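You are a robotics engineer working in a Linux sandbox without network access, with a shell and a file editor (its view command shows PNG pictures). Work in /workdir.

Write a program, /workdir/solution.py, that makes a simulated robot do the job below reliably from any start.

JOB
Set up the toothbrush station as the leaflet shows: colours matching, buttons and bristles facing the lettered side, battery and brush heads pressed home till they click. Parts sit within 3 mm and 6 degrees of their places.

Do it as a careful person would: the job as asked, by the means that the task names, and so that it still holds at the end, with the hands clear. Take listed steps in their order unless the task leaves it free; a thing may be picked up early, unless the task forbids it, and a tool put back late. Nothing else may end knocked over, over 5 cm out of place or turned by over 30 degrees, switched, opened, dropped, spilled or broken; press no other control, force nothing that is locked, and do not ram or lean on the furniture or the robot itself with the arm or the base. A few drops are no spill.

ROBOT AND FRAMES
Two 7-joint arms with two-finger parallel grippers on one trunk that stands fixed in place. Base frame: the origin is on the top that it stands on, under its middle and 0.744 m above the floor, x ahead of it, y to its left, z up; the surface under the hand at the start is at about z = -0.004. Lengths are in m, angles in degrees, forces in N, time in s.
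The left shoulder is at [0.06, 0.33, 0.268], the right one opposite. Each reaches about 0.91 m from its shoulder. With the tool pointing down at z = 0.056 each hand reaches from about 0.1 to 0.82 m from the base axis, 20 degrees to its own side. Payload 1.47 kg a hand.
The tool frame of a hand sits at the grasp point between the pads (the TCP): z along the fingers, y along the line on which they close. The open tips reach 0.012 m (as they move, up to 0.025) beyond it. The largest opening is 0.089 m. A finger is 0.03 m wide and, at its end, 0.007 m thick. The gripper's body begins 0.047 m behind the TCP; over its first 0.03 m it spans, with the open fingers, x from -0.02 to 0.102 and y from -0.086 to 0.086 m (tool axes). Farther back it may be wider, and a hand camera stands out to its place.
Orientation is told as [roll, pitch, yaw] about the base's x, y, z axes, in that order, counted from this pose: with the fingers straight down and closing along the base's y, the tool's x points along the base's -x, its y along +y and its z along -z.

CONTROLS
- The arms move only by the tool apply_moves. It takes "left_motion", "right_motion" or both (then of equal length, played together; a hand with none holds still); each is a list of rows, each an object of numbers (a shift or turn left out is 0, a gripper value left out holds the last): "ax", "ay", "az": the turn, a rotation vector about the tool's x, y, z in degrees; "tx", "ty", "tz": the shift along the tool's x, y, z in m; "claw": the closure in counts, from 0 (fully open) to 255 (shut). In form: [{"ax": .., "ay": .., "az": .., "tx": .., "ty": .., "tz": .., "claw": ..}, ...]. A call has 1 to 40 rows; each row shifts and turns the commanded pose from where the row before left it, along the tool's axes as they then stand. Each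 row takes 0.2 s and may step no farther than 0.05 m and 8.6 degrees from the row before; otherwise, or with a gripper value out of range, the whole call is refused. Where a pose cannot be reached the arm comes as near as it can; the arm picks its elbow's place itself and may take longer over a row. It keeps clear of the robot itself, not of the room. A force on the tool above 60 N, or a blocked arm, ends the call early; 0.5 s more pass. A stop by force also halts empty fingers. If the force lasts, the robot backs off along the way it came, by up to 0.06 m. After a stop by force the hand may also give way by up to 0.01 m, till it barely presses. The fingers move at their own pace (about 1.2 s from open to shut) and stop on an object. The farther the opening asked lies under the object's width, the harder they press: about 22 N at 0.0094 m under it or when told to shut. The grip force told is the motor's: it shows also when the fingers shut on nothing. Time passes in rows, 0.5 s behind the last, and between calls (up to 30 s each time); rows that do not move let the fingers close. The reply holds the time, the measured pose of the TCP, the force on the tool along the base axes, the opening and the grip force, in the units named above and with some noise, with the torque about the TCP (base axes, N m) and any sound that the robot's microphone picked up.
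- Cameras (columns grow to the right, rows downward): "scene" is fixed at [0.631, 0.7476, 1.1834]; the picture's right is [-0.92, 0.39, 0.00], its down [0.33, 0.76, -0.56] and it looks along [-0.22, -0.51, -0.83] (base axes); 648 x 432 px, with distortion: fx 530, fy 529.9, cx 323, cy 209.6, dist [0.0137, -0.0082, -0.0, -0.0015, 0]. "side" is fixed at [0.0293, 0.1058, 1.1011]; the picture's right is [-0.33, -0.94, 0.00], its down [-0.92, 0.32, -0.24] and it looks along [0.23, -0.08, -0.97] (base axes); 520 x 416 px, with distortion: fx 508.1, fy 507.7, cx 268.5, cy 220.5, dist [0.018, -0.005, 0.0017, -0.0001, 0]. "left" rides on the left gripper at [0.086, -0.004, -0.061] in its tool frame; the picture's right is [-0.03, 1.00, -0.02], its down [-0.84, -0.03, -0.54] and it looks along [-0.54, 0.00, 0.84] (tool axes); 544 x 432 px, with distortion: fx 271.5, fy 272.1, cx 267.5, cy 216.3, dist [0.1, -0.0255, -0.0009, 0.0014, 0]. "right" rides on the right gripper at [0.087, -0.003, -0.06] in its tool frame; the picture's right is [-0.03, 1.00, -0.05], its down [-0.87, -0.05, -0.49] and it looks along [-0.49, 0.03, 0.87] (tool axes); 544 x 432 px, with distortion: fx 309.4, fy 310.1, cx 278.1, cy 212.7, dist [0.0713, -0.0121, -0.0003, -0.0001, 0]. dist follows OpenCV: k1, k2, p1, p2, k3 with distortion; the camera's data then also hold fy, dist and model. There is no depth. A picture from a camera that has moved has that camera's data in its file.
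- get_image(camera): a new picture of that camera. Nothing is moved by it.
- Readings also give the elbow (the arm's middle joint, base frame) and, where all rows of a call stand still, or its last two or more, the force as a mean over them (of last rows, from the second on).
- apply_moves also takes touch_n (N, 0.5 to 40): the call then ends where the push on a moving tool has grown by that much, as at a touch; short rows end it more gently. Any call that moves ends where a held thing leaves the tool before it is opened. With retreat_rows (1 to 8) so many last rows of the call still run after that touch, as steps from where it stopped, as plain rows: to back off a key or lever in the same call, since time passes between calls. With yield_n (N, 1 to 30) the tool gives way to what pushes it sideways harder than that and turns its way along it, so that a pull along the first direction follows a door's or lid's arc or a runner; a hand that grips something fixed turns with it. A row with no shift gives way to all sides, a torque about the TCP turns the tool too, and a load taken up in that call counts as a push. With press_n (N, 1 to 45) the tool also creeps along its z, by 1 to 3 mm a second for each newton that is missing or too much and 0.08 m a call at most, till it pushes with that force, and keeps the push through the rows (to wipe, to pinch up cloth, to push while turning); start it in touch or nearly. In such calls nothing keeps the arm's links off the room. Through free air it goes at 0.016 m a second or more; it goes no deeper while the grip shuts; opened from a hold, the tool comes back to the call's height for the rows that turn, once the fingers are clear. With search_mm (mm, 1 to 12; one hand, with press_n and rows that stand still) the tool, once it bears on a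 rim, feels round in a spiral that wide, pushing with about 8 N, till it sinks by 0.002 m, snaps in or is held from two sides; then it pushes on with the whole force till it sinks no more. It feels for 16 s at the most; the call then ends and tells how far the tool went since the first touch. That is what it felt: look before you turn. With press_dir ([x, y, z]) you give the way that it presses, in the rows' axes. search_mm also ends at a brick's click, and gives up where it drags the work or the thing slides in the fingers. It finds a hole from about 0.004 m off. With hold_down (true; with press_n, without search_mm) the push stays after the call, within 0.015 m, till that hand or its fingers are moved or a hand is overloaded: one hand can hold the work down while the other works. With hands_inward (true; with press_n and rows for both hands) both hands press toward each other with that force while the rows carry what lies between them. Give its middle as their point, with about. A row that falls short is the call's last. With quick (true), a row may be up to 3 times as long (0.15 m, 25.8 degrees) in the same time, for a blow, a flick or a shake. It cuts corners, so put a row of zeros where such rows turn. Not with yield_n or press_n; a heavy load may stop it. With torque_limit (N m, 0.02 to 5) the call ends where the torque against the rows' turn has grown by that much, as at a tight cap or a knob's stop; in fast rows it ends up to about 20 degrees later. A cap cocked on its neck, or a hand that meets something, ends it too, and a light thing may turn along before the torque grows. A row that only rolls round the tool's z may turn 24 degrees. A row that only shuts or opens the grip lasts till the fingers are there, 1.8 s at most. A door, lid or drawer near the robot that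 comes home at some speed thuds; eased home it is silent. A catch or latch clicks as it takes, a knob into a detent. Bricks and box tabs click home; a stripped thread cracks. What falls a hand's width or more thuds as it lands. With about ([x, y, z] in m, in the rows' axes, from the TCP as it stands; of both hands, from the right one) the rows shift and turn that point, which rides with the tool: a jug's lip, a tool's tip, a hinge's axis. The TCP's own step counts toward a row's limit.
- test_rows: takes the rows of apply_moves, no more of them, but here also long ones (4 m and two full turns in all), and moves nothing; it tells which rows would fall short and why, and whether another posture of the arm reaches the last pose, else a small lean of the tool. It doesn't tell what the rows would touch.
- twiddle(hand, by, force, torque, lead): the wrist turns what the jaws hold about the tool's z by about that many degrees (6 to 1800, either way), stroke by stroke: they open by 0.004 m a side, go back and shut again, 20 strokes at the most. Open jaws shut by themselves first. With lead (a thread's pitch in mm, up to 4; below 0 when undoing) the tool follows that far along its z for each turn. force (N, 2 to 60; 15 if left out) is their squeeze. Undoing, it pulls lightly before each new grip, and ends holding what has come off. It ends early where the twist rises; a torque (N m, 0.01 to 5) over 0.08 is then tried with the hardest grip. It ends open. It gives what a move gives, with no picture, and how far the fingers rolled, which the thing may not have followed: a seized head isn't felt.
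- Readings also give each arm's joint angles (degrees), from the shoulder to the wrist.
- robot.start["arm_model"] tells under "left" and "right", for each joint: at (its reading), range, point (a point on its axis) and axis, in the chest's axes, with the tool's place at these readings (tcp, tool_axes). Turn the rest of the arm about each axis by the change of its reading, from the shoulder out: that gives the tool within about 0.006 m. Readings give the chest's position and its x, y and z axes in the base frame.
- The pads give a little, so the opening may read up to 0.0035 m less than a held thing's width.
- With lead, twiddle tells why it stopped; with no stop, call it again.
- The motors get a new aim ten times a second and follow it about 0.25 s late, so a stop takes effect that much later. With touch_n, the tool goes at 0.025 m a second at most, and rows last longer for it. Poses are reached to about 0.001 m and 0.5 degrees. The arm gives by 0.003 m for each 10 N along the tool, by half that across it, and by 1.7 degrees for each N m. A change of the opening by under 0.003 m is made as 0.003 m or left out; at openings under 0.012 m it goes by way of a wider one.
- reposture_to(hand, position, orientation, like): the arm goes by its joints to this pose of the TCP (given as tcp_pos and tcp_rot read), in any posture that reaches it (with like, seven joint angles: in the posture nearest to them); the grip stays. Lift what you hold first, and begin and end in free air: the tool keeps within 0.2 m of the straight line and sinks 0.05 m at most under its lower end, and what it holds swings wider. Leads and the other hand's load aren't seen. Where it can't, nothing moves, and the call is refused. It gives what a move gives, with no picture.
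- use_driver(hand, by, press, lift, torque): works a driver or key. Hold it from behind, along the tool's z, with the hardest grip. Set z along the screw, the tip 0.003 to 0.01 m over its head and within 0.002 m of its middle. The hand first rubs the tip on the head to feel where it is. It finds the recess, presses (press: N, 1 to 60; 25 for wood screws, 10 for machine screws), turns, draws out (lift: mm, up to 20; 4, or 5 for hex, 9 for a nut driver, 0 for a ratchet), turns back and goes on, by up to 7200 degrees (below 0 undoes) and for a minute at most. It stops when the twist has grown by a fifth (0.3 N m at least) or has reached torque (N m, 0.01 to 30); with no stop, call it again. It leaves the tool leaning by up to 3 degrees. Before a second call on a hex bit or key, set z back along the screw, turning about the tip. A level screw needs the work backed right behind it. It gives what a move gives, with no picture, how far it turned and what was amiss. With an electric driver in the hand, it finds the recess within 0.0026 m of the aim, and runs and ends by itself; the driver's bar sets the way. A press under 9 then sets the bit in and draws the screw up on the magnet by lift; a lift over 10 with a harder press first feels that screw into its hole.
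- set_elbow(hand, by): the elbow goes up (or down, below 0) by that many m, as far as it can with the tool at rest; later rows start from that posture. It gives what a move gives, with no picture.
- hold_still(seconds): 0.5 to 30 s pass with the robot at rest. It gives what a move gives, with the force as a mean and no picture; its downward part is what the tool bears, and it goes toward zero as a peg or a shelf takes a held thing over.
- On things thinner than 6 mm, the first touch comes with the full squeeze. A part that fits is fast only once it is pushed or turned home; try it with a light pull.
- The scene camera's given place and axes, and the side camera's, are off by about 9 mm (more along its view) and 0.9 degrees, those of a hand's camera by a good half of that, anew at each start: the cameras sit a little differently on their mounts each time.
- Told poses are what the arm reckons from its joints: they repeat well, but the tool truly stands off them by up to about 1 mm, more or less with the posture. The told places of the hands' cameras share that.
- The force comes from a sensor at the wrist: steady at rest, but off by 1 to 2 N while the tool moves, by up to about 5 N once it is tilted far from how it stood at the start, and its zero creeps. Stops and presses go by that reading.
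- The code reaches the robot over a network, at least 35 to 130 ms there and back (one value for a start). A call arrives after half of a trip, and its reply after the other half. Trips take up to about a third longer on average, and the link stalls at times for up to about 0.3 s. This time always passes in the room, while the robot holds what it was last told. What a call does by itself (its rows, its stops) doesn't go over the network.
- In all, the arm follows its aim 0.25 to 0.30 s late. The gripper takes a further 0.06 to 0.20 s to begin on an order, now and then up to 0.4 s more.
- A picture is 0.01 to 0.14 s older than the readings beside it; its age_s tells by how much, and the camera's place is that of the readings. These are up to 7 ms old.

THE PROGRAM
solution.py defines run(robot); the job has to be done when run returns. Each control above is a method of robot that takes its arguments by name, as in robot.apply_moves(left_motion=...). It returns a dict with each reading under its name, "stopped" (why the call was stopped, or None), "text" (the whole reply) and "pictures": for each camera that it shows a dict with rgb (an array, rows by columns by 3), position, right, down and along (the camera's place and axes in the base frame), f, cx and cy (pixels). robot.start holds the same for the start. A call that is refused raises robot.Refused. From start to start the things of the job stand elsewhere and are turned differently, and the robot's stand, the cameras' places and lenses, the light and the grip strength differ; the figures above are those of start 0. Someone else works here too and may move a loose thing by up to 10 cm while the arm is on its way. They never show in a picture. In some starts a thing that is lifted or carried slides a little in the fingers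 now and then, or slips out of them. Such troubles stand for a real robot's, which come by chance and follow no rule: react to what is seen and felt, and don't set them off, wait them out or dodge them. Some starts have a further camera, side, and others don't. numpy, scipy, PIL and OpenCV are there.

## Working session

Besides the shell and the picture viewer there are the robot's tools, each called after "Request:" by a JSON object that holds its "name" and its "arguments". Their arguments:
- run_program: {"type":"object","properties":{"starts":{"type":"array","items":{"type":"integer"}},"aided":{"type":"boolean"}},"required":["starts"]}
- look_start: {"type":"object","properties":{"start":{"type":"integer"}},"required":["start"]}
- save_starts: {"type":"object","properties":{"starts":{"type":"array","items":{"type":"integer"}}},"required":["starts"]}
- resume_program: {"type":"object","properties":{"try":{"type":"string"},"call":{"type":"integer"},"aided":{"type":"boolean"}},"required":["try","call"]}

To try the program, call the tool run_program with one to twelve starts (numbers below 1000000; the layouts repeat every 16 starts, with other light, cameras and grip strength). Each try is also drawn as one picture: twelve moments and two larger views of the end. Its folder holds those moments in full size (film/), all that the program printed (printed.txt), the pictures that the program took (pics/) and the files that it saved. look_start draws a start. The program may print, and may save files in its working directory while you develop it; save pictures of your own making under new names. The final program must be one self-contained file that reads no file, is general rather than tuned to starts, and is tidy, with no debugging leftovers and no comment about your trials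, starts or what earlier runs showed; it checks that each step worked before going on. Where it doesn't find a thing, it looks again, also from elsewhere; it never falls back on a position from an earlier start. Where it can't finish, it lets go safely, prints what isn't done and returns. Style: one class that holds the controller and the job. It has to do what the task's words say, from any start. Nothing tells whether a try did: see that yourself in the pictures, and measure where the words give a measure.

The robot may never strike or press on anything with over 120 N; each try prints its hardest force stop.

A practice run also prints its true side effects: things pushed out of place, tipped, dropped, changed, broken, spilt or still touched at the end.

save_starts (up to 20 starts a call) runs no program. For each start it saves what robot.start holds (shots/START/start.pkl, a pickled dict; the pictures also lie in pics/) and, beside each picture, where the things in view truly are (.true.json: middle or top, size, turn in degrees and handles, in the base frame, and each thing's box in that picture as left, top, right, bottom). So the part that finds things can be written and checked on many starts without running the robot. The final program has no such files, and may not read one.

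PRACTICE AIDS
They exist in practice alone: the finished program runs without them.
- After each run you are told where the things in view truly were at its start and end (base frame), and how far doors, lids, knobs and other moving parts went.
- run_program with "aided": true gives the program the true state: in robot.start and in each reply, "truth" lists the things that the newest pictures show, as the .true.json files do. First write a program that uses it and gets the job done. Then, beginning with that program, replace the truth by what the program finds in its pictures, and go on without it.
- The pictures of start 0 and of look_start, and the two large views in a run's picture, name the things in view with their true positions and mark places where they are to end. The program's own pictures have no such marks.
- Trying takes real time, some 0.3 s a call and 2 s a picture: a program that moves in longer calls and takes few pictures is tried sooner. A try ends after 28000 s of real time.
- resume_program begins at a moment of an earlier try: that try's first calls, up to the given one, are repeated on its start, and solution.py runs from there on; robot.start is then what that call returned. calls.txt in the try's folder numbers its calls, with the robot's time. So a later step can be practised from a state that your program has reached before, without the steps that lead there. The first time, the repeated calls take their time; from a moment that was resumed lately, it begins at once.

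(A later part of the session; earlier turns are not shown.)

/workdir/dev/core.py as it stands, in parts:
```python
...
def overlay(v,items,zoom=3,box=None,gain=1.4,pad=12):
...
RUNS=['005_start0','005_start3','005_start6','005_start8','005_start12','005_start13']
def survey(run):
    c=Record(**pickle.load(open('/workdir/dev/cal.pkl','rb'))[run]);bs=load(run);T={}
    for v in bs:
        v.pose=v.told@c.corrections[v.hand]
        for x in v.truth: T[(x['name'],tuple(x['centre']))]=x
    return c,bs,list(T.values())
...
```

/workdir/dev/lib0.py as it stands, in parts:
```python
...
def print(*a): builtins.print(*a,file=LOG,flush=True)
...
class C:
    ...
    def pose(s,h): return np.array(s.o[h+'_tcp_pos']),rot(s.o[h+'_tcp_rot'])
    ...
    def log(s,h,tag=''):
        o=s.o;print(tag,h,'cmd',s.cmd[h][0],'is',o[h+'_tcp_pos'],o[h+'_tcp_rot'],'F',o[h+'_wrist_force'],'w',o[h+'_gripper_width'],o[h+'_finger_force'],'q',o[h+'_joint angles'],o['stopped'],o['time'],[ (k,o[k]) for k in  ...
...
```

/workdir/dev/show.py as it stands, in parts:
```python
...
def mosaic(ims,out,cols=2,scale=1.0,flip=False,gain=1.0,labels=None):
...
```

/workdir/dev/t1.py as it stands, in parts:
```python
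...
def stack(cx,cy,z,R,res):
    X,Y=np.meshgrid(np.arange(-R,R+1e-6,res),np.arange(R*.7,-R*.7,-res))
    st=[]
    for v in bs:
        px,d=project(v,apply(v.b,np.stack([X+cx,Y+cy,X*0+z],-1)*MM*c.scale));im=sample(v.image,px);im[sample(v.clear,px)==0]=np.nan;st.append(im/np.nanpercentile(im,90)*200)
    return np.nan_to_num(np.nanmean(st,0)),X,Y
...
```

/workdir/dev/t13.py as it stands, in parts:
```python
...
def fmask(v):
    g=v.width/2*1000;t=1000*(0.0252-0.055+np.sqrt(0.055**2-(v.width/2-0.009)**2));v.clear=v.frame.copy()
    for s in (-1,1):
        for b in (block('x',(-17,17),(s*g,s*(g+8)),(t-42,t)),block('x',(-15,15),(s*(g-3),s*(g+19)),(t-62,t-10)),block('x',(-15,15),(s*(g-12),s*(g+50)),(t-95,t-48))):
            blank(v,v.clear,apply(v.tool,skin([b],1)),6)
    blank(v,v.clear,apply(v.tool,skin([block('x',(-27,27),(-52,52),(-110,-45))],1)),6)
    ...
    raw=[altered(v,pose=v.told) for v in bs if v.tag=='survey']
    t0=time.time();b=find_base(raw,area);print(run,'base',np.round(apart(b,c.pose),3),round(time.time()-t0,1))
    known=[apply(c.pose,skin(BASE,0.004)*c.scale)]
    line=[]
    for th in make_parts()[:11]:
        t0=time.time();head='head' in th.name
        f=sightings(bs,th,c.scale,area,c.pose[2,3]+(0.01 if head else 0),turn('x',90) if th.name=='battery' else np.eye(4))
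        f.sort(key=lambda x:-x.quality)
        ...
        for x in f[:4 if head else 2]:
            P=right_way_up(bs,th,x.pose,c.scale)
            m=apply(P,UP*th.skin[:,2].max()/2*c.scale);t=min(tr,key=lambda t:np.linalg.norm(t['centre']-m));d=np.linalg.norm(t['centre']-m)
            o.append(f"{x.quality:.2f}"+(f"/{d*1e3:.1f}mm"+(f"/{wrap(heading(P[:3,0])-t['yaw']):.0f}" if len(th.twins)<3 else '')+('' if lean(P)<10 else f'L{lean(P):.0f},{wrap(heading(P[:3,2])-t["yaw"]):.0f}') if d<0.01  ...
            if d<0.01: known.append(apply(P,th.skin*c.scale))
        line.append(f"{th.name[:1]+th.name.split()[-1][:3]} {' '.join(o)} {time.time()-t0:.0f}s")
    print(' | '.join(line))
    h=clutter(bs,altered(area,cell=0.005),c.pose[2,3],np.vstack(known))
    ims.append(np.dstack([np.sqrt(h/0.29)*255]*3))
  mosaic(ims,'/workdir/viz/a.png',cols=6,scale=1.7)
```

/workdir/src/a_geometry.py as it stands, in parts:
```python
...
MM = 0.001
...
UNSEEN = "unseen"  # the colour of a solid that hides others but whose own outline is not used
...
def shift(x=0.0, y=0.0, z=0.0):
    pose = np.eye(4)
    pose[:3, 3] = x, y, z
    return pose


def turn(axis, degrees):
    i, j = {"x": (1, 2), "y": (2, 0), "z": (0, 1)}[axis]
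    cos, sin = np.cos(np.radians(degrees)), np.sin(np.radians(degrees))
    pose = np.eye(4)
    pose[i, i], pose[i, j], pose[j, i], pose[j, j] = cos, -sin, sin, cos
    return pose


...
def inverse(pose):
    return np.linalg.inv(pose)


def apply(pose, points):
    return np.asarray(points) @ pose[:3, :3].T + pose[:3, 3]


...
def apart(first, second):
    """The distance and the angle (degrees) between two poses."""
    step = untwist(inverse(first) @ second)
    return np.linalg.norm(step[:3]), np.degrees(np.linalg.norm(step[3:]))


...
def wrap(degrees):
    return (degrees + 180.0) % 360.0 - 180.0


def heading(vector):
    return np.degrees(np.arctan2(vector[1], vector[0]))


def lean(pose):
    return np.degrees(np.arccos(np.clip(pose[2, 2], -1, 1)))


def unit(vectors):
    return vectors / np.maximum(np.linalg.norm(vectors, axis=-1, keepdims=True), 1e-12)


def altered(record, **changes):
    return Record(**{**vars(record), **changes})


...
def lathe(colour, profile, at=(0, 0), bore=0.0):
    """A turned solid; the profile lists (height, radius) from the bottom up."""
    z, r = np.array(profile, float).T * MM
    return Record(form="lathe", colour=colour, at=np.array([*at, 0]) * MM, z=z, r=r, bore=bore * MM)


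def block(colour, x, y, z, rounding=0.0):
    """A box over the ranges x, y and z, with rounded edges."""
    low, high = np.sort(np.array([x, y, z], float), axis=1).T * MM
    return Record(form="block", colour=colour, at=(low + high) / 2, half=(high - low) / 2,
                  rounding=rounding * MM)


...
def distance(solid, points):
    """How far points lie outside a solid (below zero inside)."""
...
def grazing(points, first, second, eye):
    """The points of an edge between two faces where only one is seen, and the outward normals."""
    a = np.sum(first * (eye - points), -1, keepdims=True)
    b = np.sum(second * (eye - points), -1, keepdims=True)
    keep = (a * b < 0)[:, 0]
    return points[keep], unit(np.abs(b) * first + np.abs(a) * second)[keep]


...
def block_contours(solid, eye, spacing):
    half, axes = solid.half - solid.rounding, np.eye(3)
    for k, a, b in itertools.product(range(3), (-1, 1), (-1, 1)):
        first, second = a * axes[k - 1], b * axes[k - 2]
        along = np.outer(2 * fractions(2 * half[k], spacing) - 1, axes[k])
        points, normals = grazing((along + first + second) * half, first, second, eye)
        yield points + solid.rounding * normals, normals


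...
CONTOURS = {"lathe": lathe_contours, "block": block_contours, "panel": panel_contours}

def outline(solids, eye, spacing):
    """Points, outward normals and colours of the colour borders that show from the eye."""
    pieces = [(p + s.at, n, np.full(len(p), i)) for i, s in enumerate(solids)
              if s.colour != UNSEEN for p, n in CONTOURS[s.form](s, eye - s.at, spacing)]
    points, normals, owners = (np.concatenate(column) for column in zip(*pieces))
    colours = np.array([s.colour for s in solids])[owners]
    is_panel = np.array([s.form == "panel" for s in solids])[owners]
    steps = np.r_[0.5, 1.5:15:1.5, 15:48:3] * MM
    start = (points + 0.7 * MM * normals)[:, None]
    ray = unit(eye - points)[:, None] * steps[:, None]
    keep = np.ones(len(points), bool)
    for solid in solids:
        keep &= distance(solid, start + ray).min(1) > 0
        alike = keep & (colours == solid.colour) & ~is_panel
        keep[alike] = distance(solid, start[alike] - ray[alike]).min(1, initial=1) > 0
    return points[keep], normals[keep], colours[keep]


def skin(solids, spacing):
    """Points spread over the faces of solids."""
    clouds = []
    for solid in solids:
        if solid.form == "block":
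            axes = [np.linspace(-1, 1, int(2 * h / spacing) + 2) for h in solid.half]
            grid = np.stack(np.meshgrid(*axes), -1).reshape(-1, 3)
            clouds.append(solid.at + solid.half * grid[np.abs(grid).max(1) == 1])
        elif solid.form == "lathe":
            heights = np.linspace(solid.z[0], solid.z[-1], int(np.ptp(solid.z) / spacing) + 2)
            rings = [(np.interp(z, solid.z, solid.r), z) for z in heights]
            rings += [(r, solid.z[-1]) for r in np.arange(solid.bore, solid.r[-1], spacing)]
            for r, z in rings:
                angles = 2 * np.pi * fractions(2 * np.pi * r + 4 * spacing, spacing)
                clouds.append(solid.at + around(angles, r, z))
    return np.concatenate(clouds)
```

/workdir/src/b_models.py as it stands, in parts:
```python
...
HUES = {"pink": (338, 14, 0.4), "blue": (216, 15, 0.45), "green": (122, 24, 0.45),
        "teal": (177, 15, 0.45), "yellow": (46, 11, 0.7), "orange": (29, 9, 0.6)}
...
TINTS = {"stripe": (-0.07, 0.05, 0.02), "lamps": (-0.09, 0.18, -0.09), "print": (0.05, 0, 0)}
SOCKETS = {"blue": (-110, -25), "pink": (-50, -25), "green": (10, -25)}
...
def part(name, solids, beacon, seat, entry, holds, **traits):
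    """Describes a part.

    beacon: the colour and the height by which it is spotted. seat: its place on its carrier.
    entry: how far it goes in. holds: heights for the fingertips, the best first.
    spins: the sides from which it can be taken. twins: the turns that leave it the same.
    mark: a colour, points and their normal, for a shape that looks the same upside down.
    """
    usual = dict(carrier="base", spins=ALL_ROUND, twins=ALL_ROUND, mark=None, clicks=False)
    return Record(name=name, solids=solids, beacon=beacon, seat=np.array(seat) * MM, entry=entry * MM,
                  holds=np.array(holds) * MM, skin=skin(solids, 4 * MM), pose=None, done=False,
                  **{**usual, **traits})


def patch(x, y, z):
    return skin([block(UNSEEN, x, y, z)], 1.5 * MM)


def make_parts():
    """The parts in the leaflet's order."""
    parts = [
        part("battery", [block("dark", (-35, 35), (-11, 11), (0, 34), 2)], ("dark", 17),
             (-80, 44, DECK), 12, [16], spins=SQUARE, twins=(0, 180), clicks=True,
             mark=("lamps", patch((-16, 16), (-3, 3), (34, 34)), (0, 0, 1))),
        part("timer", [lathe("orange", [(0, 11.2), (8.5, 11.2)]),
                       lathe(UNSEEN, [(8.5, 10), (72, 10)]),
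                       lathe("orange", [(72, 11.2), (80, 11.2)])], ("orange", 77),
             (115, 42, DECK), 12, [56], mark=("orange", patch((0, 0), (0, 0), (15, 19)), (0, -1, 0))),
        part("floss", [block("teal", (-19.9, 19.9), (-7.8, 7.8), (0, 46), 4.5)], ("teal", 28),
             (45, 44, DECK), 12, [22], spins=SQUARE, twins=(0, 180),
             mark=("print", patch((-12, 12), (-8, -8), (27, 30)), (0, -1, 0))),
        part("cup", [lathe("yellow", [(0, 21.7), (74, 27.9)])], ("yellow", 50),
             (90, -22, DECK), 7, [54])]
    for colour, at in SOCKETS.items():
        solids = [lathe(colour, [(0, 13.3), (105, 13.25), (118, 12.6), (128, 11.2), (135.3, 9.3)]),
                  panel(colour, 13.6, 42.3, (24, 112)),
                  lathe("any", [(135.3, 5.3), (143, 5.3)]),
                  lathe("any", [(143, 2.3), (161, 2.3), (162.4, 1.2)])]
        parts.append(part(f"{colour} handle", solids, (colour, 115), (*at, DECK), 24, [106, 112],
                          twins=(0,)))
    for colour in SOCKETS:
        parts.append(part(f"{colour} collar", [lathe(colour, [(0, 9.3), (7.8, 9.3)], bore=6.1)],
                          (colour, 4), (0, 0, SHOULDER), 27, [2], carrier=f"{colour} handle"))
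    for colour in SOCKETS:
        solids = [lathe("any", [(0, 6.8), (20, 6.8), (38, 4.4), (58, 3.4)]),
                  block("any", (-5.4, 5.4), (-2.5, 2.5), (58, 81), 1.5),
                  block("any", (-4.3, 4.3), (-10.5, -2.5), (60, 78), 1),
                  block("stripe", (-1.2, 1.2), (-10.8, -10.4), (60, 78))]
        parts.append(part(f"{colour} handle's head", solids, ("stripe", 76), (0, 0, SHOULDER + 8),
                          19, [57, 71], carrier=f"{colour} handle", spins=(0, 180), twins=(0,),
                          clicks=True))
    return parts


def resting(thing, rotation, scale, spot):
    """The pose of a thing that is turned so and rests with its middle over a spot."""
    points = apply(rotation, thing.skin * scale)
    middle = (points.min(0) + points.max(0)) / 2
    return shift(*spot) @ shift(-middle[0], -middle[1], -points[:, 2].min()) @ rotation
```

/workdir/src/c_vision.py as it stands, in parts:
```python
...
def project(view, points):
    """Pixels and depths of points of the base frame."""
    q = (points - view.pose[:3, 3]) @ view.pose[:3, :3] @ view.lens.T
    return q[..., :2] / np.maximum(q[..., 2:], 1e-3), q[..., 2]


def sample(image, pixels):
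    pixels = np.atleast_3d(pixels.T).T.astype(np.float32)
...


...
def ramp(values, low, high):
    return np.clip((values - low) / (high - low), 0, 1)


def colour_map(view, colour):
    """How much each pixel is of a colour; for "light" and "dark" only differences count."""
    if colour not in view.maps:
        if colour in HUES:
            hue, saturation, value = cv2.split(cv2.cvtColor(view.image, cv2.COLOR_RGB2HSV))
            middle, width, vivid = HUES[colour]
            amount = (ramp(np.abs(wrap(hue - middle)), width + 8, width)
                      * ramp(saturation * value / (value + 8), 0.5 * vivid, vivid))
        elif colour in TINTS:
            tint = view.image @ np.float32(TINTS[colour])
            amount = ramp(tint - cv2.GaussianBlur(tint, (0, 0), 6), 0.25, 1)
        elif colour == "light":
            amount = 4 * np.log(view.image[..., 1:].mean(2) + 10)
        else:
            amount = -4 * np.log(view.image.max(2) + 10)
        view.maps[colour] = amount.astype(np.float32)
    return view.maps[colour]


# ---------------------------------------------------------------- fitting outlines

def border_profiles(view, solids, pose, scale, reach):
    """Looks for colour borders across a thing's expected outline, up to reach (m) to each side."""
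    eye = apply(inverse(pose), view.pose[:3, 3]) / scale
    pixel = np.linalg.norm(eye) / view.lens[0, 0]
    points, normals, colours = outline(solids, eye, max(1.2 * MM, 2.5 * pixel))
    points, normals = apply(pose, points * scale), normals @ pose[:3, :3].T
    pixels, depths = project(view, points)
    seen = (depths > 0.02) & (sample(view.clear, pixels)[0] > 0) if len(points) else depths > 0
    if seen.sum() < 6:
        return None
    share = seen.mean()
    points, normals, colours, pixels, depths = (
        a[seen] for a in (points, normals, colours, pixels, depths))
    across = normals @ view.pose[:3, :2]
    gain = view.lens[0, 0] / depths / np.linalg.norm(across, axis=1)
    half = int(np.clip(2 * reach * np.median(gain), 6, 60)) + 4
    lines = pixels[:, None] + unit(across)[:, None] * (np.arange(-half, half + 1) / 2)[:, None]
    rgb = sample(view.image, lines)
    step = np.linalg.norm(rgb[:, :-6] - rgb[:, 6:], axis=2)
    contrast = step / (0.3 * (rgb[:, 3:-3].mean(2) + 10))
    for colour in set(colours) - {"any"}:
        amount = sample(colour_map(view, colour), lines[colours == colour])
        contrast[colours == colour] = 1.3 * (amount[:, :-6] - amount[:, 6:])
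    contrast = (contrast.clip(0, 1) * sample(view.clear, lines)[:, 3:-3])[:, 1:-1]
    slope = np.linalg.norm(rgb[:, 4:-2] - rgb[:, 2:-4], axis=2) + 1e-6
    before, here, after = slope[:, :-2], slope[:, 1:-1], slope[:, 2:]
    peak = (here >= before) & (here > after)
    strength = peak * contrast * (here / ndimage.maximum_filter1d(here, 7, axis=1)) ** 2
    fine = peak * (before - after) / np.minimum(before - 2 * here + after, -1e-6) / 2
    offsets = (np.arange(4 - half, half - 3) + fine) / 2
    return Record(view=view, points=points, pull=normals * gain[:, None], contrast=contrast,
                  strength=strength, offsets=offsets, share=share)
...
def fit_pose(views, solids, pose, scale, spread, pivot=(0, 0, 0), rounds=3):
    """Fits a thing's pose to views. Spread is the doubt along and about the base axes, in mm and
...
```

View /workdir/viz/a.png

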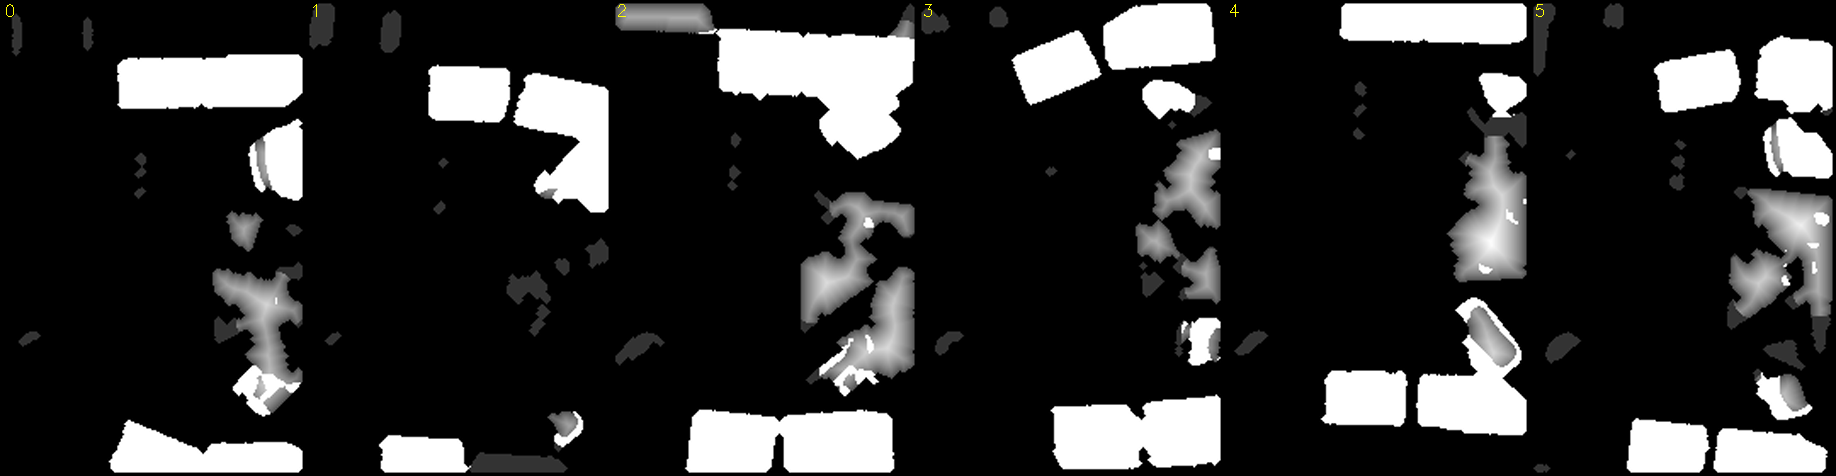

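```bash
cd /workdir && python - <<'E'
p='src/b_models.py';s=open(p).read()
s=s.replace('("dark", 17)','("black", 0, 17)').replace('("orange", 77)','("orange", 0, 77)').replace('("teal", 28)','("teal", 0, 28)').replace('("yellow", 50)','("yellow", 0, 50)').replace('(colour, 115)','(colour, 0, 120)').replace('(colour, 4),','(colour, 0, 5),').replace('("stripe", 76)','("stripe", -7, 76)')
s=s.replace("beacon: the colour and the height by which it is spotted.","beacon: the colour by which it is spotted, and its y and z.")
s=s.replace("return Record(name=name, solids=solids, beacon=beacon, seat=np.array(seat) * MM, entry=entry * MM,\n","return Record(name=name, solids=solids, colour=beacon[0], beacon=np.array([0, *beacon[1:]]) * MM,\n                  seat=np.array(seat) * MM, entry=entry * MM,\n")
s=s.replace("twins=(0,)))\n","twins=(0,), mark=(\"white\", patch((-5, 5), (-13, -13), (95, 100)), (0, -1, 0))))\n")
s=s.replace('''def resting(''','''TRUNK = [lathe(UNSEEN, [(0, 50), (48, 50), (52, 36), (100, 36), (104, 22), (800, 22)], (-4, 0)),
         block(UNSEEN, (-110, 68), (-28, 28), (78, 102)),
         *(lathe(UNSEEN, [(0, 64), (10, 64), (14, 54), (150, 46), (200, 50), (220, 62), (320, 62)],
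                 (60, 330 * side)) for side in (-1, 1))]


def resting(''')
open(p,'w').write(s)
p='src/c_vision.py';s=open(p).read()
a=s.index('def colour_map');b=s.index('# ---------------------------------------------------------------- fitting')
s=s[:a]+'''def colour_map(view, colour):
    """How much each pixel is of a colour; for "light" and "dark" only differences count."""
    if colour not in view.maps:
        view.maps[colour] = colour_amounts(view, colour).astype(np.float32)
    return view.maps[colour]


def colour_amounts(view, colour):
    if colour in TINTS:
        tint = view.image @ np.float32(TINTS[colour])
        return ramp(tint - cv2.GaussianBlur(tint, (0, 0), 6).clip(0), 0.25, 1)
    hue, saturation, value = cv2.split(cv2.cvtColor(view.image, cv2.COLOR_RGB2HSV))
    saturation *= value / (value + 8)
    if colour in HUES:
        middle, width, vivid = HUES[colour]
        return ramp(np.abs(wrap(hue - middle)), width + 8, width) * ramp(saturation, vivid / 2, vivid)
    if colour == "white":
        return ramp(saturation, 0.34, 0.2)
    if colour == "black":
        darker = cv2.morphologyEx(colour_map(view, "dark"), cv2.MORPH_TOPHAT, np.ones((75, 75)))
        return ramp(darker, 0.3, 1.3) * colour_map(view, "white")
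    if colour == "table":
        return plain_grey(view)
    if colour == "light":
        return 4 * np.log(view.image[..., 1:].mean(2) + 10)
    return -4 * np.log(value + 10)


def plain_grey(view):
    """The large, smooth and colourless regions of a view."""
    shade = cv2.GaussianBlur(colour_map(view, "dark"), (0, 0), 0.9)
    edges = cv2.morphologyEx(shade, cv2.MORPH_GRADIENT, np.ones((3, 3)))
    rough = (edges > max(0.25, 3 * np.median(edges))) | (colour_map(view, "white") < 0.5)
    smooth = ndimage.binary_erosion(~rough & (view.clear > 0), iterations=2)
    labels, _ = ndimage.label(smooth)
    large = smooth & (np.bincount(labels.ravel())[labels] > 0.04 * smooth.size)
    return ndimage.binary_dilation(large, iterations=4)


'''+s[b:]
open(p,'w').write(s)
E
cat > src/d_search.py <<'E'
# ---------------------------------------------------------------- finding things

CELL = 0.0025
CORNER = np.array([0.0, -0.7])
GROUND = CORNER + CELL * np.stack(np.meshgrid(np.arange(340), np.arange(560)), -1)


def sweep(views, colour, z):
    """A colour's amount in each view over the ground grid on the level z, and where it is seen."""
    grid = np.array([[CELL, 0, CORNER[0]], [0, CELL, CORNER[1]], [0, 0, z], [0, 0, 1]])
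    size, flags = GROUND.shape[1::-1], cv2.INTER_LINEAR | cv2.WARP_INVERSE_MAP
    for view in views:
        warp = view.lens @ inverse(view.pose)[:3] @ grid
        ahead = GROUND @ view.pose[:2, 2] + (z * UP - view.pose[:3, 3]) @ view.pose[:3, 2] > 0.03
        seen = (cv2.warpPerspective(view.clear, warp, size, flags=flags) * ahead).astype(np.float32)
        yield cv2.warpPerspective(colour_map(view, colour), warp, size, flags=flags) * seen, seen


def footprint(points, margin):
    """The cells of the ground grid that lie within a margin of points."""
    cells = np.rint((points[:, :2] - CORNER) / CELL).astype(int)
    cells = cells[((cells >= 0) & (cells < GROUND.shape[1::-1])).all(1)]
    mask = np.zeros(GROUND.shape[:2], bool)
    mask[cells[:, 1], cells[:, 0]] = True
    return gaps(mask) <= margin


def gaps(mask):
    """For each cell of the ground grid, the distance to the nearest cell of a mask."""
    return cv2.distanceTransform((~mask).astype(np.uint8), cv2.DIST_L2, 5) * CELL


def spots(views, colour, size, region, z, count):
    """The places of a region where the views agree best on a blob of this colour and size."""
    total, weight = 0.0, 0.7
    for amount, seen in sweep(views, colour, z):
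        inner, outer = (cv2.blur(amount, (width, width)) / (cv2.blur(seen, (width, width)) + 1e-3)
                        for width in (int(0.8 * size / CELL) | 1, int(3 * size / CELL) | 1))
        total, weight = total + np.sqrt(np.clip(inner - outer, 0, 1)) * seen, weight + seen
    votes = cv2.GaussianBlur(total / weight, (0, 0), 0.2 * size / CELL)
    peaks = (votes == ndimage.maximum_filter(votes, 9)) & (votes > 0.12) & region
    return GROUND[peaks][np.argsort(-votes[peaks])[:count]]


def in_sight(view, points):
    pixels, depths = project(view, points)
    return (depths > 0.02) & (sample(view.clear, pixels)[0] > 0)


def best_views(views, point, count):
    """The nearest views that show a point."""
    showing = [view for view in views if in_sight(view, point[None])[0]]
    return sorted(showing, key=lambda view: np.linalg.norm(view.pose[:3, 3] - point))[:count]


def mark_evidence(views, thing, pose, scale):
    """Above zero where a thing's mark shows at this pose, below zero where it is missed."""
    if thing.mark is None:
        return 0.0
    colour, points, normal = thing.mark
    total = 0.0
    for view, spin in itertools.product(views, {0, 180} & set(thing.twins)):
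        face = pose @ turn("z", spin)
        places = apply(face, points * scale)
        facing = unit(view.pose[:3, 3] - places[0]) @ face[:3, :3] @ normal
        if facing > 0.2 and in_sight(view, places).all():
            amounts = sample(colour_map(view, colour), project(view, places)[0])
            total += facing * (np.percentile(amounts, 92 if colour in TINTS else 40) - 0.25)
    return total / max(len(views), 1)


def right_way_up(views, thing, pose, scale):
    """Of a pose and its upside-down twin, the one at which the thing's mark shows."""
    if thing.mark is None or len(thing.twins) == 1 or (lean(pose) < 45 and not thing.mark[2][2]):
        return pose
    twin = pose @ shift(z=thing.skin[:, 2].max() * scale) @ turn("x", 180)
    return max(pose, twin, key=lambda trial: mark_evidence(views, thing, trial, scale))


def sightings(views, thing, scale, region, level, rotation):
    """Fits of a thing that rests, tipped so and turned any way, on a level within a region."""
    rest = resting(thing, rotation, scale, (0, 0, level))
    pivot = thing.beacon * scale
    beacon = apply(rest, pivot)
    size = 7 * MM if thing.colour in TINTS else np.ptp(thing.skin[:, :2], axis=0).min() * scale
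    yaws = range(0, 360 // (len(thing.twins) if lean(rotation) < 1 else 1), 30)
    spread = np.array([4, 4, 0, 0, 0, 12 * (len(yaws) > 1)])
    fits = []
    for spot in spots(views, thing.colour, size, region, beacon[2], 5):
        near = best_views(views, np.r_[spot, beacon[2]], 5)
        trials = [fit_pose(near[:3], thing.solids,
                           shift(*spot) @ turn("z", yaw) @ shift(*-beacon[:2]) @ rest,
                           scale, spread, pivot, rounds=1) for yaw in yaws]
        best = max(trials, key=lambda fit: fit.quality + mark_evidence(near, thing, fit.pose, scale))
        fit = fit_pose(near, thing.solids, best.pose, scale, spread / 2, pivot)
        fits.append(altered(fit, pose=right_way_up(views, thing, fit.pose, scale)))
    return fits


def find_base(views):
    """A rough pose of the station base, from its row of coloured sockets."""
    best, least = None, 0.03
    for first, middle, last in itertools.product(
            *(spots(views, colour, 0.04, True, 0.035, 8) for colour in SOCKETS)):
        error = (np.linalg.norm(middle - (first + last) / 2)
                 + abs(np.linalg.norm(last - first) - 0.115))
        if error < least:
            least = error
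            best = (shift(*(first + middle + last) / 3) @ turn("z", heading(last - first))
                    @ shift(*-np.array(SOCKETS["pink"]) * MM))
    return best


def clutter(views, level, known):
    """Heights that are enough for all else on the table, outside the known cells.

    What is narrow is taken to be flat, what is bulky to be tall, and paper to lean back.
    """
    shares = []
    for colour in ("table", "white"):
        amounts, seen = np.sum(list(sweep(views, colour, level)), axis=0)
        shares.append(amounts / (seen + 0.3))
    covered = (shares[0] < 0.2) & ~known
    bulky = covered & (gaps(gaps(~covered) > 0.04) < 0.07)
    paper = cv2.blur(shares[1] * bulky, (15, 15)) > 0.6 * cv2.blur(bulky * 1.0, (15, 15))
    tall = np.where(paper, np.minimum(0.03 + 2.5 * gaps(~bulky), 0.29), 0.29)
    return np.where(bulky, tall, 0.012 * covered)


E
cd dev && python - <<'E'
s=open('t13.py').read()
s=s.replace("find_base(raw,area)","find_base(raw)").replace("    line=[]\n","""    line=[]
    kn=footprint(known[0],0.008)|footprint(skin(TRUNK,0.008),0.05)
    h=clutter(bs,c.pose[2,3],kn);region=(h<0.02)&~footprint(np.vstack([known[0],skin(TRUNK,0.006)]),0.006)
""").replace("c.scale,area,","c.scale,region,").replace("P=right_way_up(bs,th,x.pose,c.scale)","P=x.pose").replace("    h=clutter(bs,altered(area,cell=0.005),c.pose[2,3],np.vstack(known))\n","").replace("scale=1.7","scale=0.85").replace("known.append(apply(P,th.skin*c.scale))","region&=~footprint(apply(P,th.skin*c.scale),0.004)").replace("else 'X')","else f'X{m[:2].round(2)}' if x.quality>0.3 else 'X')")
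open('t13.py','w').write(s)
E
time python t13.py
```

```text
005_start0 base [0.004 0.705] 0.3
bbat 0.28X 0.20X 1s | ttim 0.82/0.6mm 0.11X 0s | fflo 0.64/0.9mm/1 0.63/0.7mm/3 0s | ccup 0.59/2.4mm 0s | bhan 0.79/1.1mm/-0 0.09X 1s | phan 0.73/1.1mm/-1 0.06X 2s | ghan 0.62/1.5mm/27 0.08X 1s | bcol 0.67/0.9mm 0.05X 0s | pcol 0.48/0.9mm 0.06X 0s | gcol 0.40/0.4mm 0.07X 0s | bhea 0.75/1.5mm/-0 0.73/1.7mm/3 0.68/1.6mm/3 0.31X[ 0.67 -0.25] 1s
005_start3 base [0.005 0.524] 0.2
bbat 0.25X 0.24X 1s | ttim 0.62/1.8mm 0.23X 0s | fflo 0.78/0.6mm/179 0.78/0.6mm/-1 0s | ccup 0.52/1.3mm 0.00X 0s | bhan 0.76/1.4mm/1 0.07X 1s | phan 0.68/1.4mm/-0 0.06X 1s | ghan 0.60/1.4mm/1 0.10X 1s | bcol 0.67/1.4mm 0.04X 0s | pcol 0.56/1.4mm 0.15X 0s | gcol 0.73/0.6mm 0.08X 0s | bhea 0.69/2.1mm/-0 0.67/1.9mm/-1 0.60/2.4mm/-1 0.26X 1s
005_start6 base [0.01  1.762] 0.2
bbat 0.24X 0.23X 1s | ttim 0.67/0.4mm 0.09X 0s | fflo 0.00X 0s | ccup 0.53/0.9mm 0s | bhan 0.64/0.3mm/-3 0.12X 1s | phan 0.73/0.1mm/-0 0.12X 1s | ghan 0.72/0.8mm/0 0.11X 0s | bcol 0.49/0.4mm 0.15X 0s | pcol 0.50/0.7mm 0.05X 0s | gcol 0.63/0.4mm 0.08X 0s | bhea 0.70/2.3mm/6 0.67/3.7mm/6 0.54X[0.66 0.01] 0.43X[0.62 0.06] 1s
005_start8 base [0.002 2.422] 0.2
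bbat 0.30X[0.12 0.38] 0.19X 1s | ttim 0.51/1.1mm 0.10X 0s | fflo 0.80/1.6mm/-1 0.80/1.6mm/-1 0s | ccup 0.30/1.6mm 0s | bhan 0.68/0.7mm/2 0.11X 1s | phan 0.67/0.6mm/-0 0.15X 1s | ghan 0.68/0.9mm/1 0.07X 1s | bcol 0.51/1.0mm 0.06X 0s | pcol 0.48/1.4mm 0.15X 0s | gcol 0.51/0.5mm 0.04X 0s | bhea 0.71/1.3mm/2 0.68/1.9mm/3 0.47X[0.55 0.32] 0.34X[ 0.2  -0.68] 1s
005_start12 base [0.004 0.716] 0.2
bbat 0.28X 0.21X 1s | ttim 0.62/3.4mm 0.11X 0s | fflo 0.70/3.7mm/-178 0.69/3.5mm/1 0s | ccup 0.51/4.4mm 0.02X 0s | bhan 0.64/3.3mm/0 0.39X[ 0.66 -0.47] 1s | phan 0.58/3.3mm/-3 0.17X 1s | ghan 0.77/3.1mm/0 0.06X 1s | bcol 0.41/3.4mm 0.03X 0s | pcol 0.42/3.3mm 0.13X 0s | gcol 0.48/3.2mm 0.03X 0s | bhea 0.67/5.0mm/7 0.65/4.9mm/-4 0.57/4.5mm/13 0.41X[ 0.64 -0.47] 1s
005_start13 base [0.012 0.208] 0.2
bbat 0.39X[ 0.49 -0.22] 0.25X 1s | ttim 0.72/1.0mm 0.13X 0s | fflo 0.72/0.1mm/-179 0.25X 0s | ccup 0.66/1.0mm 0.01X 0s | bhan 0.75/1.4mm/1 0.13X 1s | phan 0.75/1.2mm/78 0.15X 1s | ghan 0.63/0.4mm/-0 0.14X 1s | bcol 0.60/1.2mm 0.10X 0s | pcol 0.54/1.0mm 0.06X 0s | gcol 0.58/1.3mm 0.07X 0s | bhea 0.80/1.6mm/7 0.76/2.0mm/2 0.72/2.1mm/1 0.39X[ 0.63 -0.29] 1s
real	0m40.271s
user	0m42.177s
sys	0m1.463s
```

View /workdir/viz/a.png

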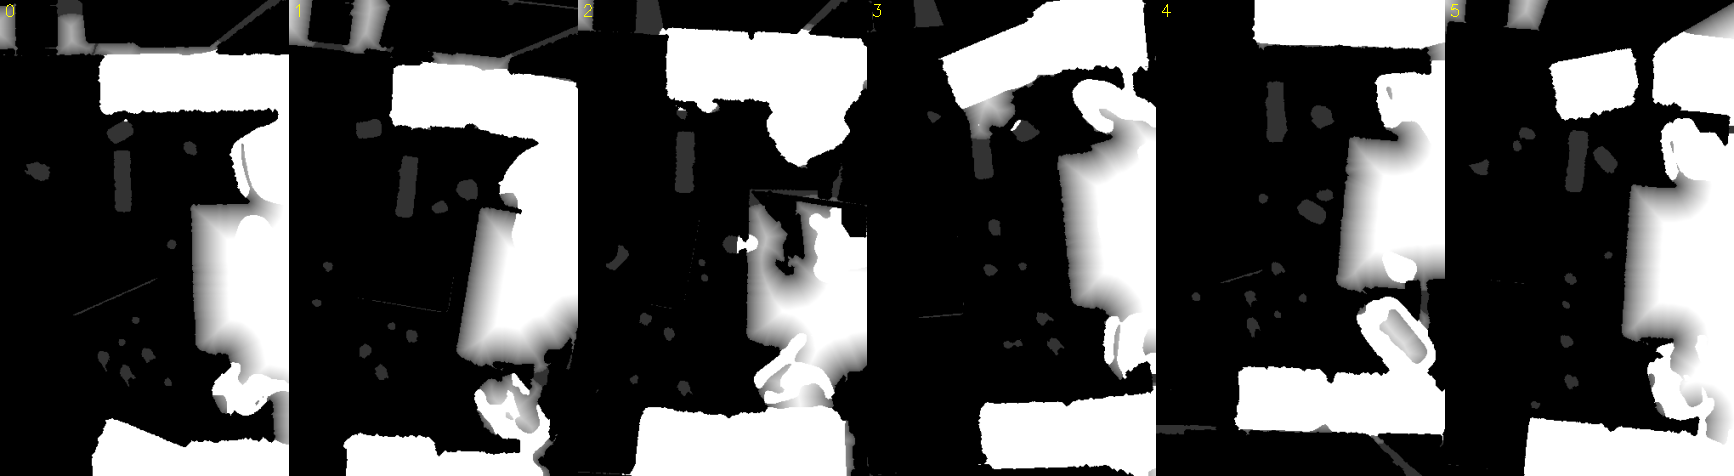

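```bash
cd /workdir/dev && cat > t14.py <<'E'
from t13 import *
ims=[]
for run in RUNS:
    c,bs,T=survey(run)
    for v in bs: fmask(v)
    th=make_parts()[0];t=[x for x in T if 'battery' in x['name']][0]
    sp=spots(bs,'black',0.021,True,0.007,40)
    d=np.linalg.norm(sp-t['centre'][:2],axis=1)
    P=shift(*t['centre'][:2])@turn('z',t['yaw'])@resting(th,turn('x',90),c.scale,(0,0,c.pose[2,3]))
    near=best_views(bs,np.array(t['centre']),5)
    f=fit_pose(near,th.solids,P,c.scale,(2,2,0,0,0,4),th.beacon)
    print(run,d.argmin(),d.min(),f.quality,apart(f.pose,P))
    ims+=[overlay(v,[(th.solids,f.pose,c.scale)],-200) for v in near[:3]]
mosaic(ims,'/workdir/viz/a.png',cols=9)
E
time python t14.py
```

```text
005_start0 11 0.031535694062442984 0.7306467185174823 (np.float64(0.000937128170313387), np.float64(0.5032359874089865))
005_start3 13 0.025465663156493745 0.8947324107925101 (np.float64(0.0008447328398661603), np.float64(0.16942815820780155))
005_start6 7 0.025495097567963997 0.4598725403075861 (np.float64(0.005668776799709221), np.float64(0.16707527617247783))
005_start8 16 0.11971841963540951 0.45292300641871985 (np.float64(0.0005873668229654967), np.float64(0.047782967787673374))
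005_start12 5 0.0294108823397055 0.6939658620127758 (np.float64(0.0007482041269570961), np.float64(0.5216827260854656))
005_start13 14 0.024601829200285065 0.8869350737065188 (np.float64(0.0007197498677730347), np.float64(0.35142304628763976))
real	0m3.458s
user	0m3.730s
sys	0m0.424s
```

View /workdir/viz/a.png

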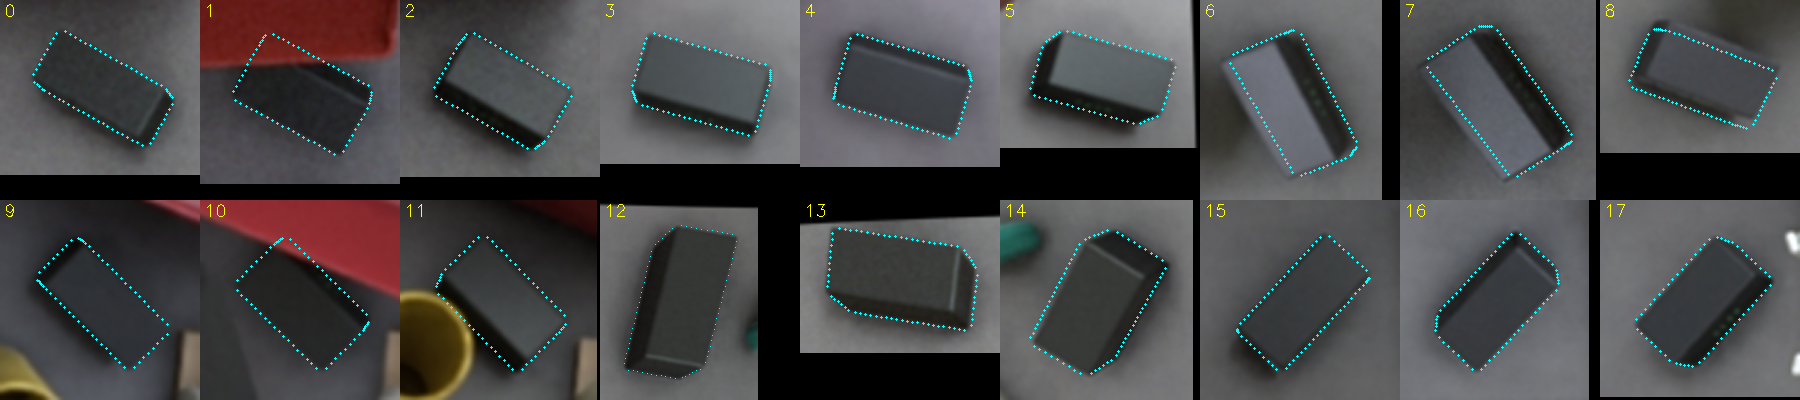

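```bash
cd /workdir && python - <<'E'
p='src/a_geometry.py';s=open(p).read()
s=s.replace('''        points, normals = grazing((along + first + second) * half, first, second, eye)
        yield points + solid.rounding * normals, normals
''','''        edge = (along + first + second) * half
        points, normals = grazing(edge, first, second, eye)
        yield points + solid.rounding * normals, normals
        if solid.colour == "dark" and min(unit(eye - edge[0]) @ np.c_[first, second]) > 0.25:
            normals = np.tile(unit(np.cross(axes[k], eye - edge[0])), (len(edge), 1))
            yield edge + solid.rounding * unit(first + second), normals
''')
a=s.index("def outline(");b=s.index("def skin(")
s=s[:a]+'''def outline(solids, eye, spacing):
    """Points, outward normals and colours of the borders that show from the eye."""
    pieces = [(p + s.at, n, np.full(len(p), i)) for i, s in enumerate(solids)
              if s.colour != UNSEEN for p, n in CONTOURS[s.form](s, eye - s.at, spacing)]
    points, normals, owners = (np.concatenate(column) for column in zip(*pieces))
    colours = np.array([s.colour for s in solids])[owners]
    is_panel = np.array([s.form == "panel" for s in solids])[owners]
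    steps = np.r_[0.5, 1.5:15:1.5, 15:48:3] * MM
    start = (points + 0.7 * MM * normals)[:, None]
    ray = unit(eye - points)[:, None] * steps[:, None]
    keep = np.ones(len(points), bool)
    for index, solid in enumerate(solids):
        near = keep & (distance(solid, points) < steps[-1]) & ((owners != index) | (solid.form == "lathe"))
        keep[near] = distance(solid, start[near] + ray[near]).min(1, initial=1) > 0
        alike = near & keep & (colours == solid.colour) & ~is_panel
        keep[alike] = distance(solid, start[alike] - ray[alike]).min(1, initial=1) > 0
    return points[keep], normals[keep], colours[keep]


'''+s[b:]
open(p,'w').write(s)
p='src/c_vision.py';s=open(p).read()
s=s.replace('''        contrast[colours == colour] = 1.3 * (amount[:, :-6] - amount[:, 6:])
''','''        fall = 1.3 * (amount[:, :-6] - amount[:, 6:])
        contrast[colours == colour] = np.abs(fall) if colour == "dark" else fall
''')
s=s.replace('''        return ramp(darker, 0.3, 1.3) * colour_map(view, "white")
    if colour == "table":
        return plain_grey(view)
''','''        return (ramp(darker, 0.3, 1.3) * colour_map(view, "white") + plain_grey(view)[1]) / 2
    if colour == "table":
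        return np.maximum(*plain_grey(view))
''')
a=s.index("def plain_grey");b=s.index('# ---------------------------------------------------------------- fitting')
s=s[:a]+'''def plain_grey(view):
    """The table, which is large, smooth and colourless, and the other greys that are no lighter."""
    shade = cv2.GaussianBlur(colour_map(view, "dark"), (0, 0), 0.9)
    edges = cv2.morphologyEx(shade, cv2.MORPH_GRADIENT, np.ones((3, 3)))
    grey = (colour_map(view, "white") > 0.5) & (view.clear > 0)
    smooth = ndimage.binary_erosion(grey & (edges < max(0.25, 3 * np.median(edges))), iterations=2)
    labels, _ = ndimage.label(smooth)
    sizes = np.bincount(labels.ravel(), smooth.ravel())
    shades = np.bincount(labels.ravel(), (shade * smooth).ravel()) / np.maximum(sizes, 1)
    usual = shades[sizes.argmax()]
    table = ((sizes > 0.04 * smooth.size) & (shades > usual - 1.2))[labels]
    table = ndimage.binary_dilation(table, iterations=4)
    return table, ndimage.binary_opening(grey & ~table & (shade > usual - 0.3), iterations=3)


'''+s[b:]
open(p,'w').write(s)
p='src/d_search.py';s=open(p).read()
s=s.replace("size = 7 * MM if thing.colour in TINTS else np.ptp(thing.skin[:, :2], axis=0).min() * scale","size = 7 * MM if thing.colour in TINTS else np.ptp(thing.skin[:, :2], axis=0).mean() * scale")
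s=s.replace("beacon[2], 5):","beacon[2], 4 if thing.colour in HUES else 9):")
s=s.replace("spread = np.array([4, 4, 0, 0, 0, 12 * (len(yaws) > 1)])","spread = np.array([2 + 100 * size, 2 + 100 * size, 0, 0, 0, 12 * (len(yaws) > 1)])")
s=s.replace('''    covered = (shares[0] < 0.2) & ~known
''','''    labels, _ = ndimage.label((shares[0] > 0.22) | known)
    covered = labels != np.bincount(labels[labels > 0]).argmax()
''')
s=s.replace("bulky = covered & (gaps(gaps(~covered) > 0.04) < 0.07)","covered &= ~known\n    bulky = covered & (gaps(gaps(~covered) > 0.04) < 0.065)")
open(p,'w').write(s)
s=open('dev/t13.py').read()
s=s.replace("region=(h<0.02)&","region=(gaps(h<0.02)<0.025)&").replace("make_parts()[:11]","make_parts()[1:11]+make_parts()[:1]").replace("region&=~footprint(apply(P,th.skin*c.scale),0.004)","region&=~footprint(apply(P,th.skin*c.scale),0.004);kn|=footprint(apply(P,th.skin*c.scale),0.012)").replace("    ims.append(np","    h=clutter(bs,c.pose[2,3],kn);ims.append(np")
open('dev/t13.py','w').write(s)
E
cd dev; time python t13.py
```

```text
005_start0 base [0.004 0.705] 0.2
ttim 0.82/0.6mm 0.11X 0s | fflo 0.61/0.7mm/2 0s | ccup 0.59/2.3mm 0.06X 0s | bhan 0.79/1.1mm/-0 0.30X 0s | phan 0.73/1.1mm/-1 0.06X 1s | ghan 0.62/1.5mm/27 0.16X 1s | bcol 0.66/0.9mm 0.23X 0s | pcol 0.48/0.9mm 0.06X 0s | gcol 0.42/0.4mm 0.07X 0s | bhea 0.76/1.4mm/-0 0.73/1.6mm/3 0.71X[0.66 0.27] 0.68/1.5mm/3 1s | bbat 0.77/1.0mm/1L90,-89 0.51X[ 0.13 -0.3 ] 1s
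005_start3 base [0.005 0.524] 0.3
ttim 0.62/1.8mm 0.23X 0s | fflo 0.78/0.6mm/-1 0s | ccup 0.52/1.3mm 0.02X 0s | bhan 0.76/1.4mm/2 0.28X 1s | phan 0.69/1.4mm/-0 0.12X 1s | ghan 0.60/1.4mm/1 0.11X 1s | bcol 0.67/1.4mm 0.18X 0s | pcol 0.56/1.3mm 0.16X 0s | gcol 0.73/0.6mm 0.08X 0s | bhea 0.68/2.1mm/-0 0.68/1.9mm/-1 0.61/2.4mm/-1 0.53X[ 0.71 -0.26] 1s | bbat 0.89/1.3mm/-0L90,-90 0.32X[-0.    0.28] 1s
005_start6 base [0.01  1.762] 0.2
ttim 0.67/0.4mm 0.09X 0s | fflo 0.60/0.3mm/-0 0s | ccup 0.52/0.9mm 0.05X 0s | bhan 0.64/0.4mm/-3 0.25X 1s | phan 0.73/0.1mm/-0 0.11X 1s | ghan 0.72/0.8mm/-0 0.11X 1s | bcol 0.49/0.4mm 0.14X 0s | pcol 0.50/0.6mm 0.08X 0s | gcol 0.63/0.4mm 0.20X 0s | bhea 0.70/2.3mm/7 0.68/2.5mm/7 0.67/3.8mm/6 0.49X[0.67 0.26] 1s | bbat 0.68/0.2mm/179L90,-91 0.47X[ 0.13 -0.29] 2s
005_start8 base [0.002 2.422] 0.2
ttim 0.52/1.2mm 0.10X 0s | fflo 0.81/1.6mm/-1 0s | ccup 0.30/1.7mm 0.03X 0s | bhan 0.69/0.7mm/2 0.21X 1s | phan 0.67/0.6mm/-0 0.18X 1s | ghan 0.67/0.9mm/1 0.07X 1s | bcol 0.53/1.0mm 0.18X 0s | pcol 0.48/1.3mm 0.20X 0s | gcol 0.50/0.5mm 0.08X 0s | bhea 0.73X[0.7  0.14] 0.72/1.3mm/2 0.71/2.4mm/1 0.68/1.9mm/4 1s | bbat 0.66/0.8mm/0L90,-90 0.54X[0.11 0.28] 1s
005_start12 base [0.004 0.716] 0.2
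ttim 0.62/3.4mm 0.14X 0s | fflo 0.70/3.7mm/1 0s | ccup 0.51/4.4mm 0.08X 0s | bhan 0.64/3.3mm/0 0.38X[ 0.66 -0.47] 1s | phan 0.58/3.3mm/-3 0.17X 1s | ghan 0.77/3.1mm/0 0.08X 1s | bcol 0.40/3.4mm 0.16X 0s | pcol 0.41/3.3mm 0.14X 0s | gcol 0.48/3.2mm 0.03X 0s | bhea 0.67/5.0mm/5 0.66/4.9mm/-5 0.58/4.6mm/-0 0.41X[ 0.65 -0.46] 1s | bbat 0.77/3.4mm/1L90,-89 0.42X[0.13 0.36] 1s
005_start13 base [0.012 0.208] 0.2
ttim 0.71/1.0mm 0.13X 0s | fflo 0.72/0.2mm/-179 0s | ccup 0.66/1.0mm 0.13X 0s | bhan 0.75/1.4mm/1 0.22X 1s | phan 0.75/1.2mm/78 0.13X 1s | ghan 0.63/0.4mm/-0 0.14X 1s | bcol 0.62/1.2mm 0.22X 0s | pcol 0.55/1.0mm 0.12X 0s | gcol 0.59/1.3mm 0.07X 0s | bhea 0.79/1.6mm/7 0.76/1.9mm/2 0.72/2.1mm/1 0.62X[0.61 0.24] 1s | bbat 0.89/1.1mm/-0L90,-90 0.47X[0.01 0.28] 1s
real	0m42.132s
user	0m44.479s
sys	0m1.455s
```

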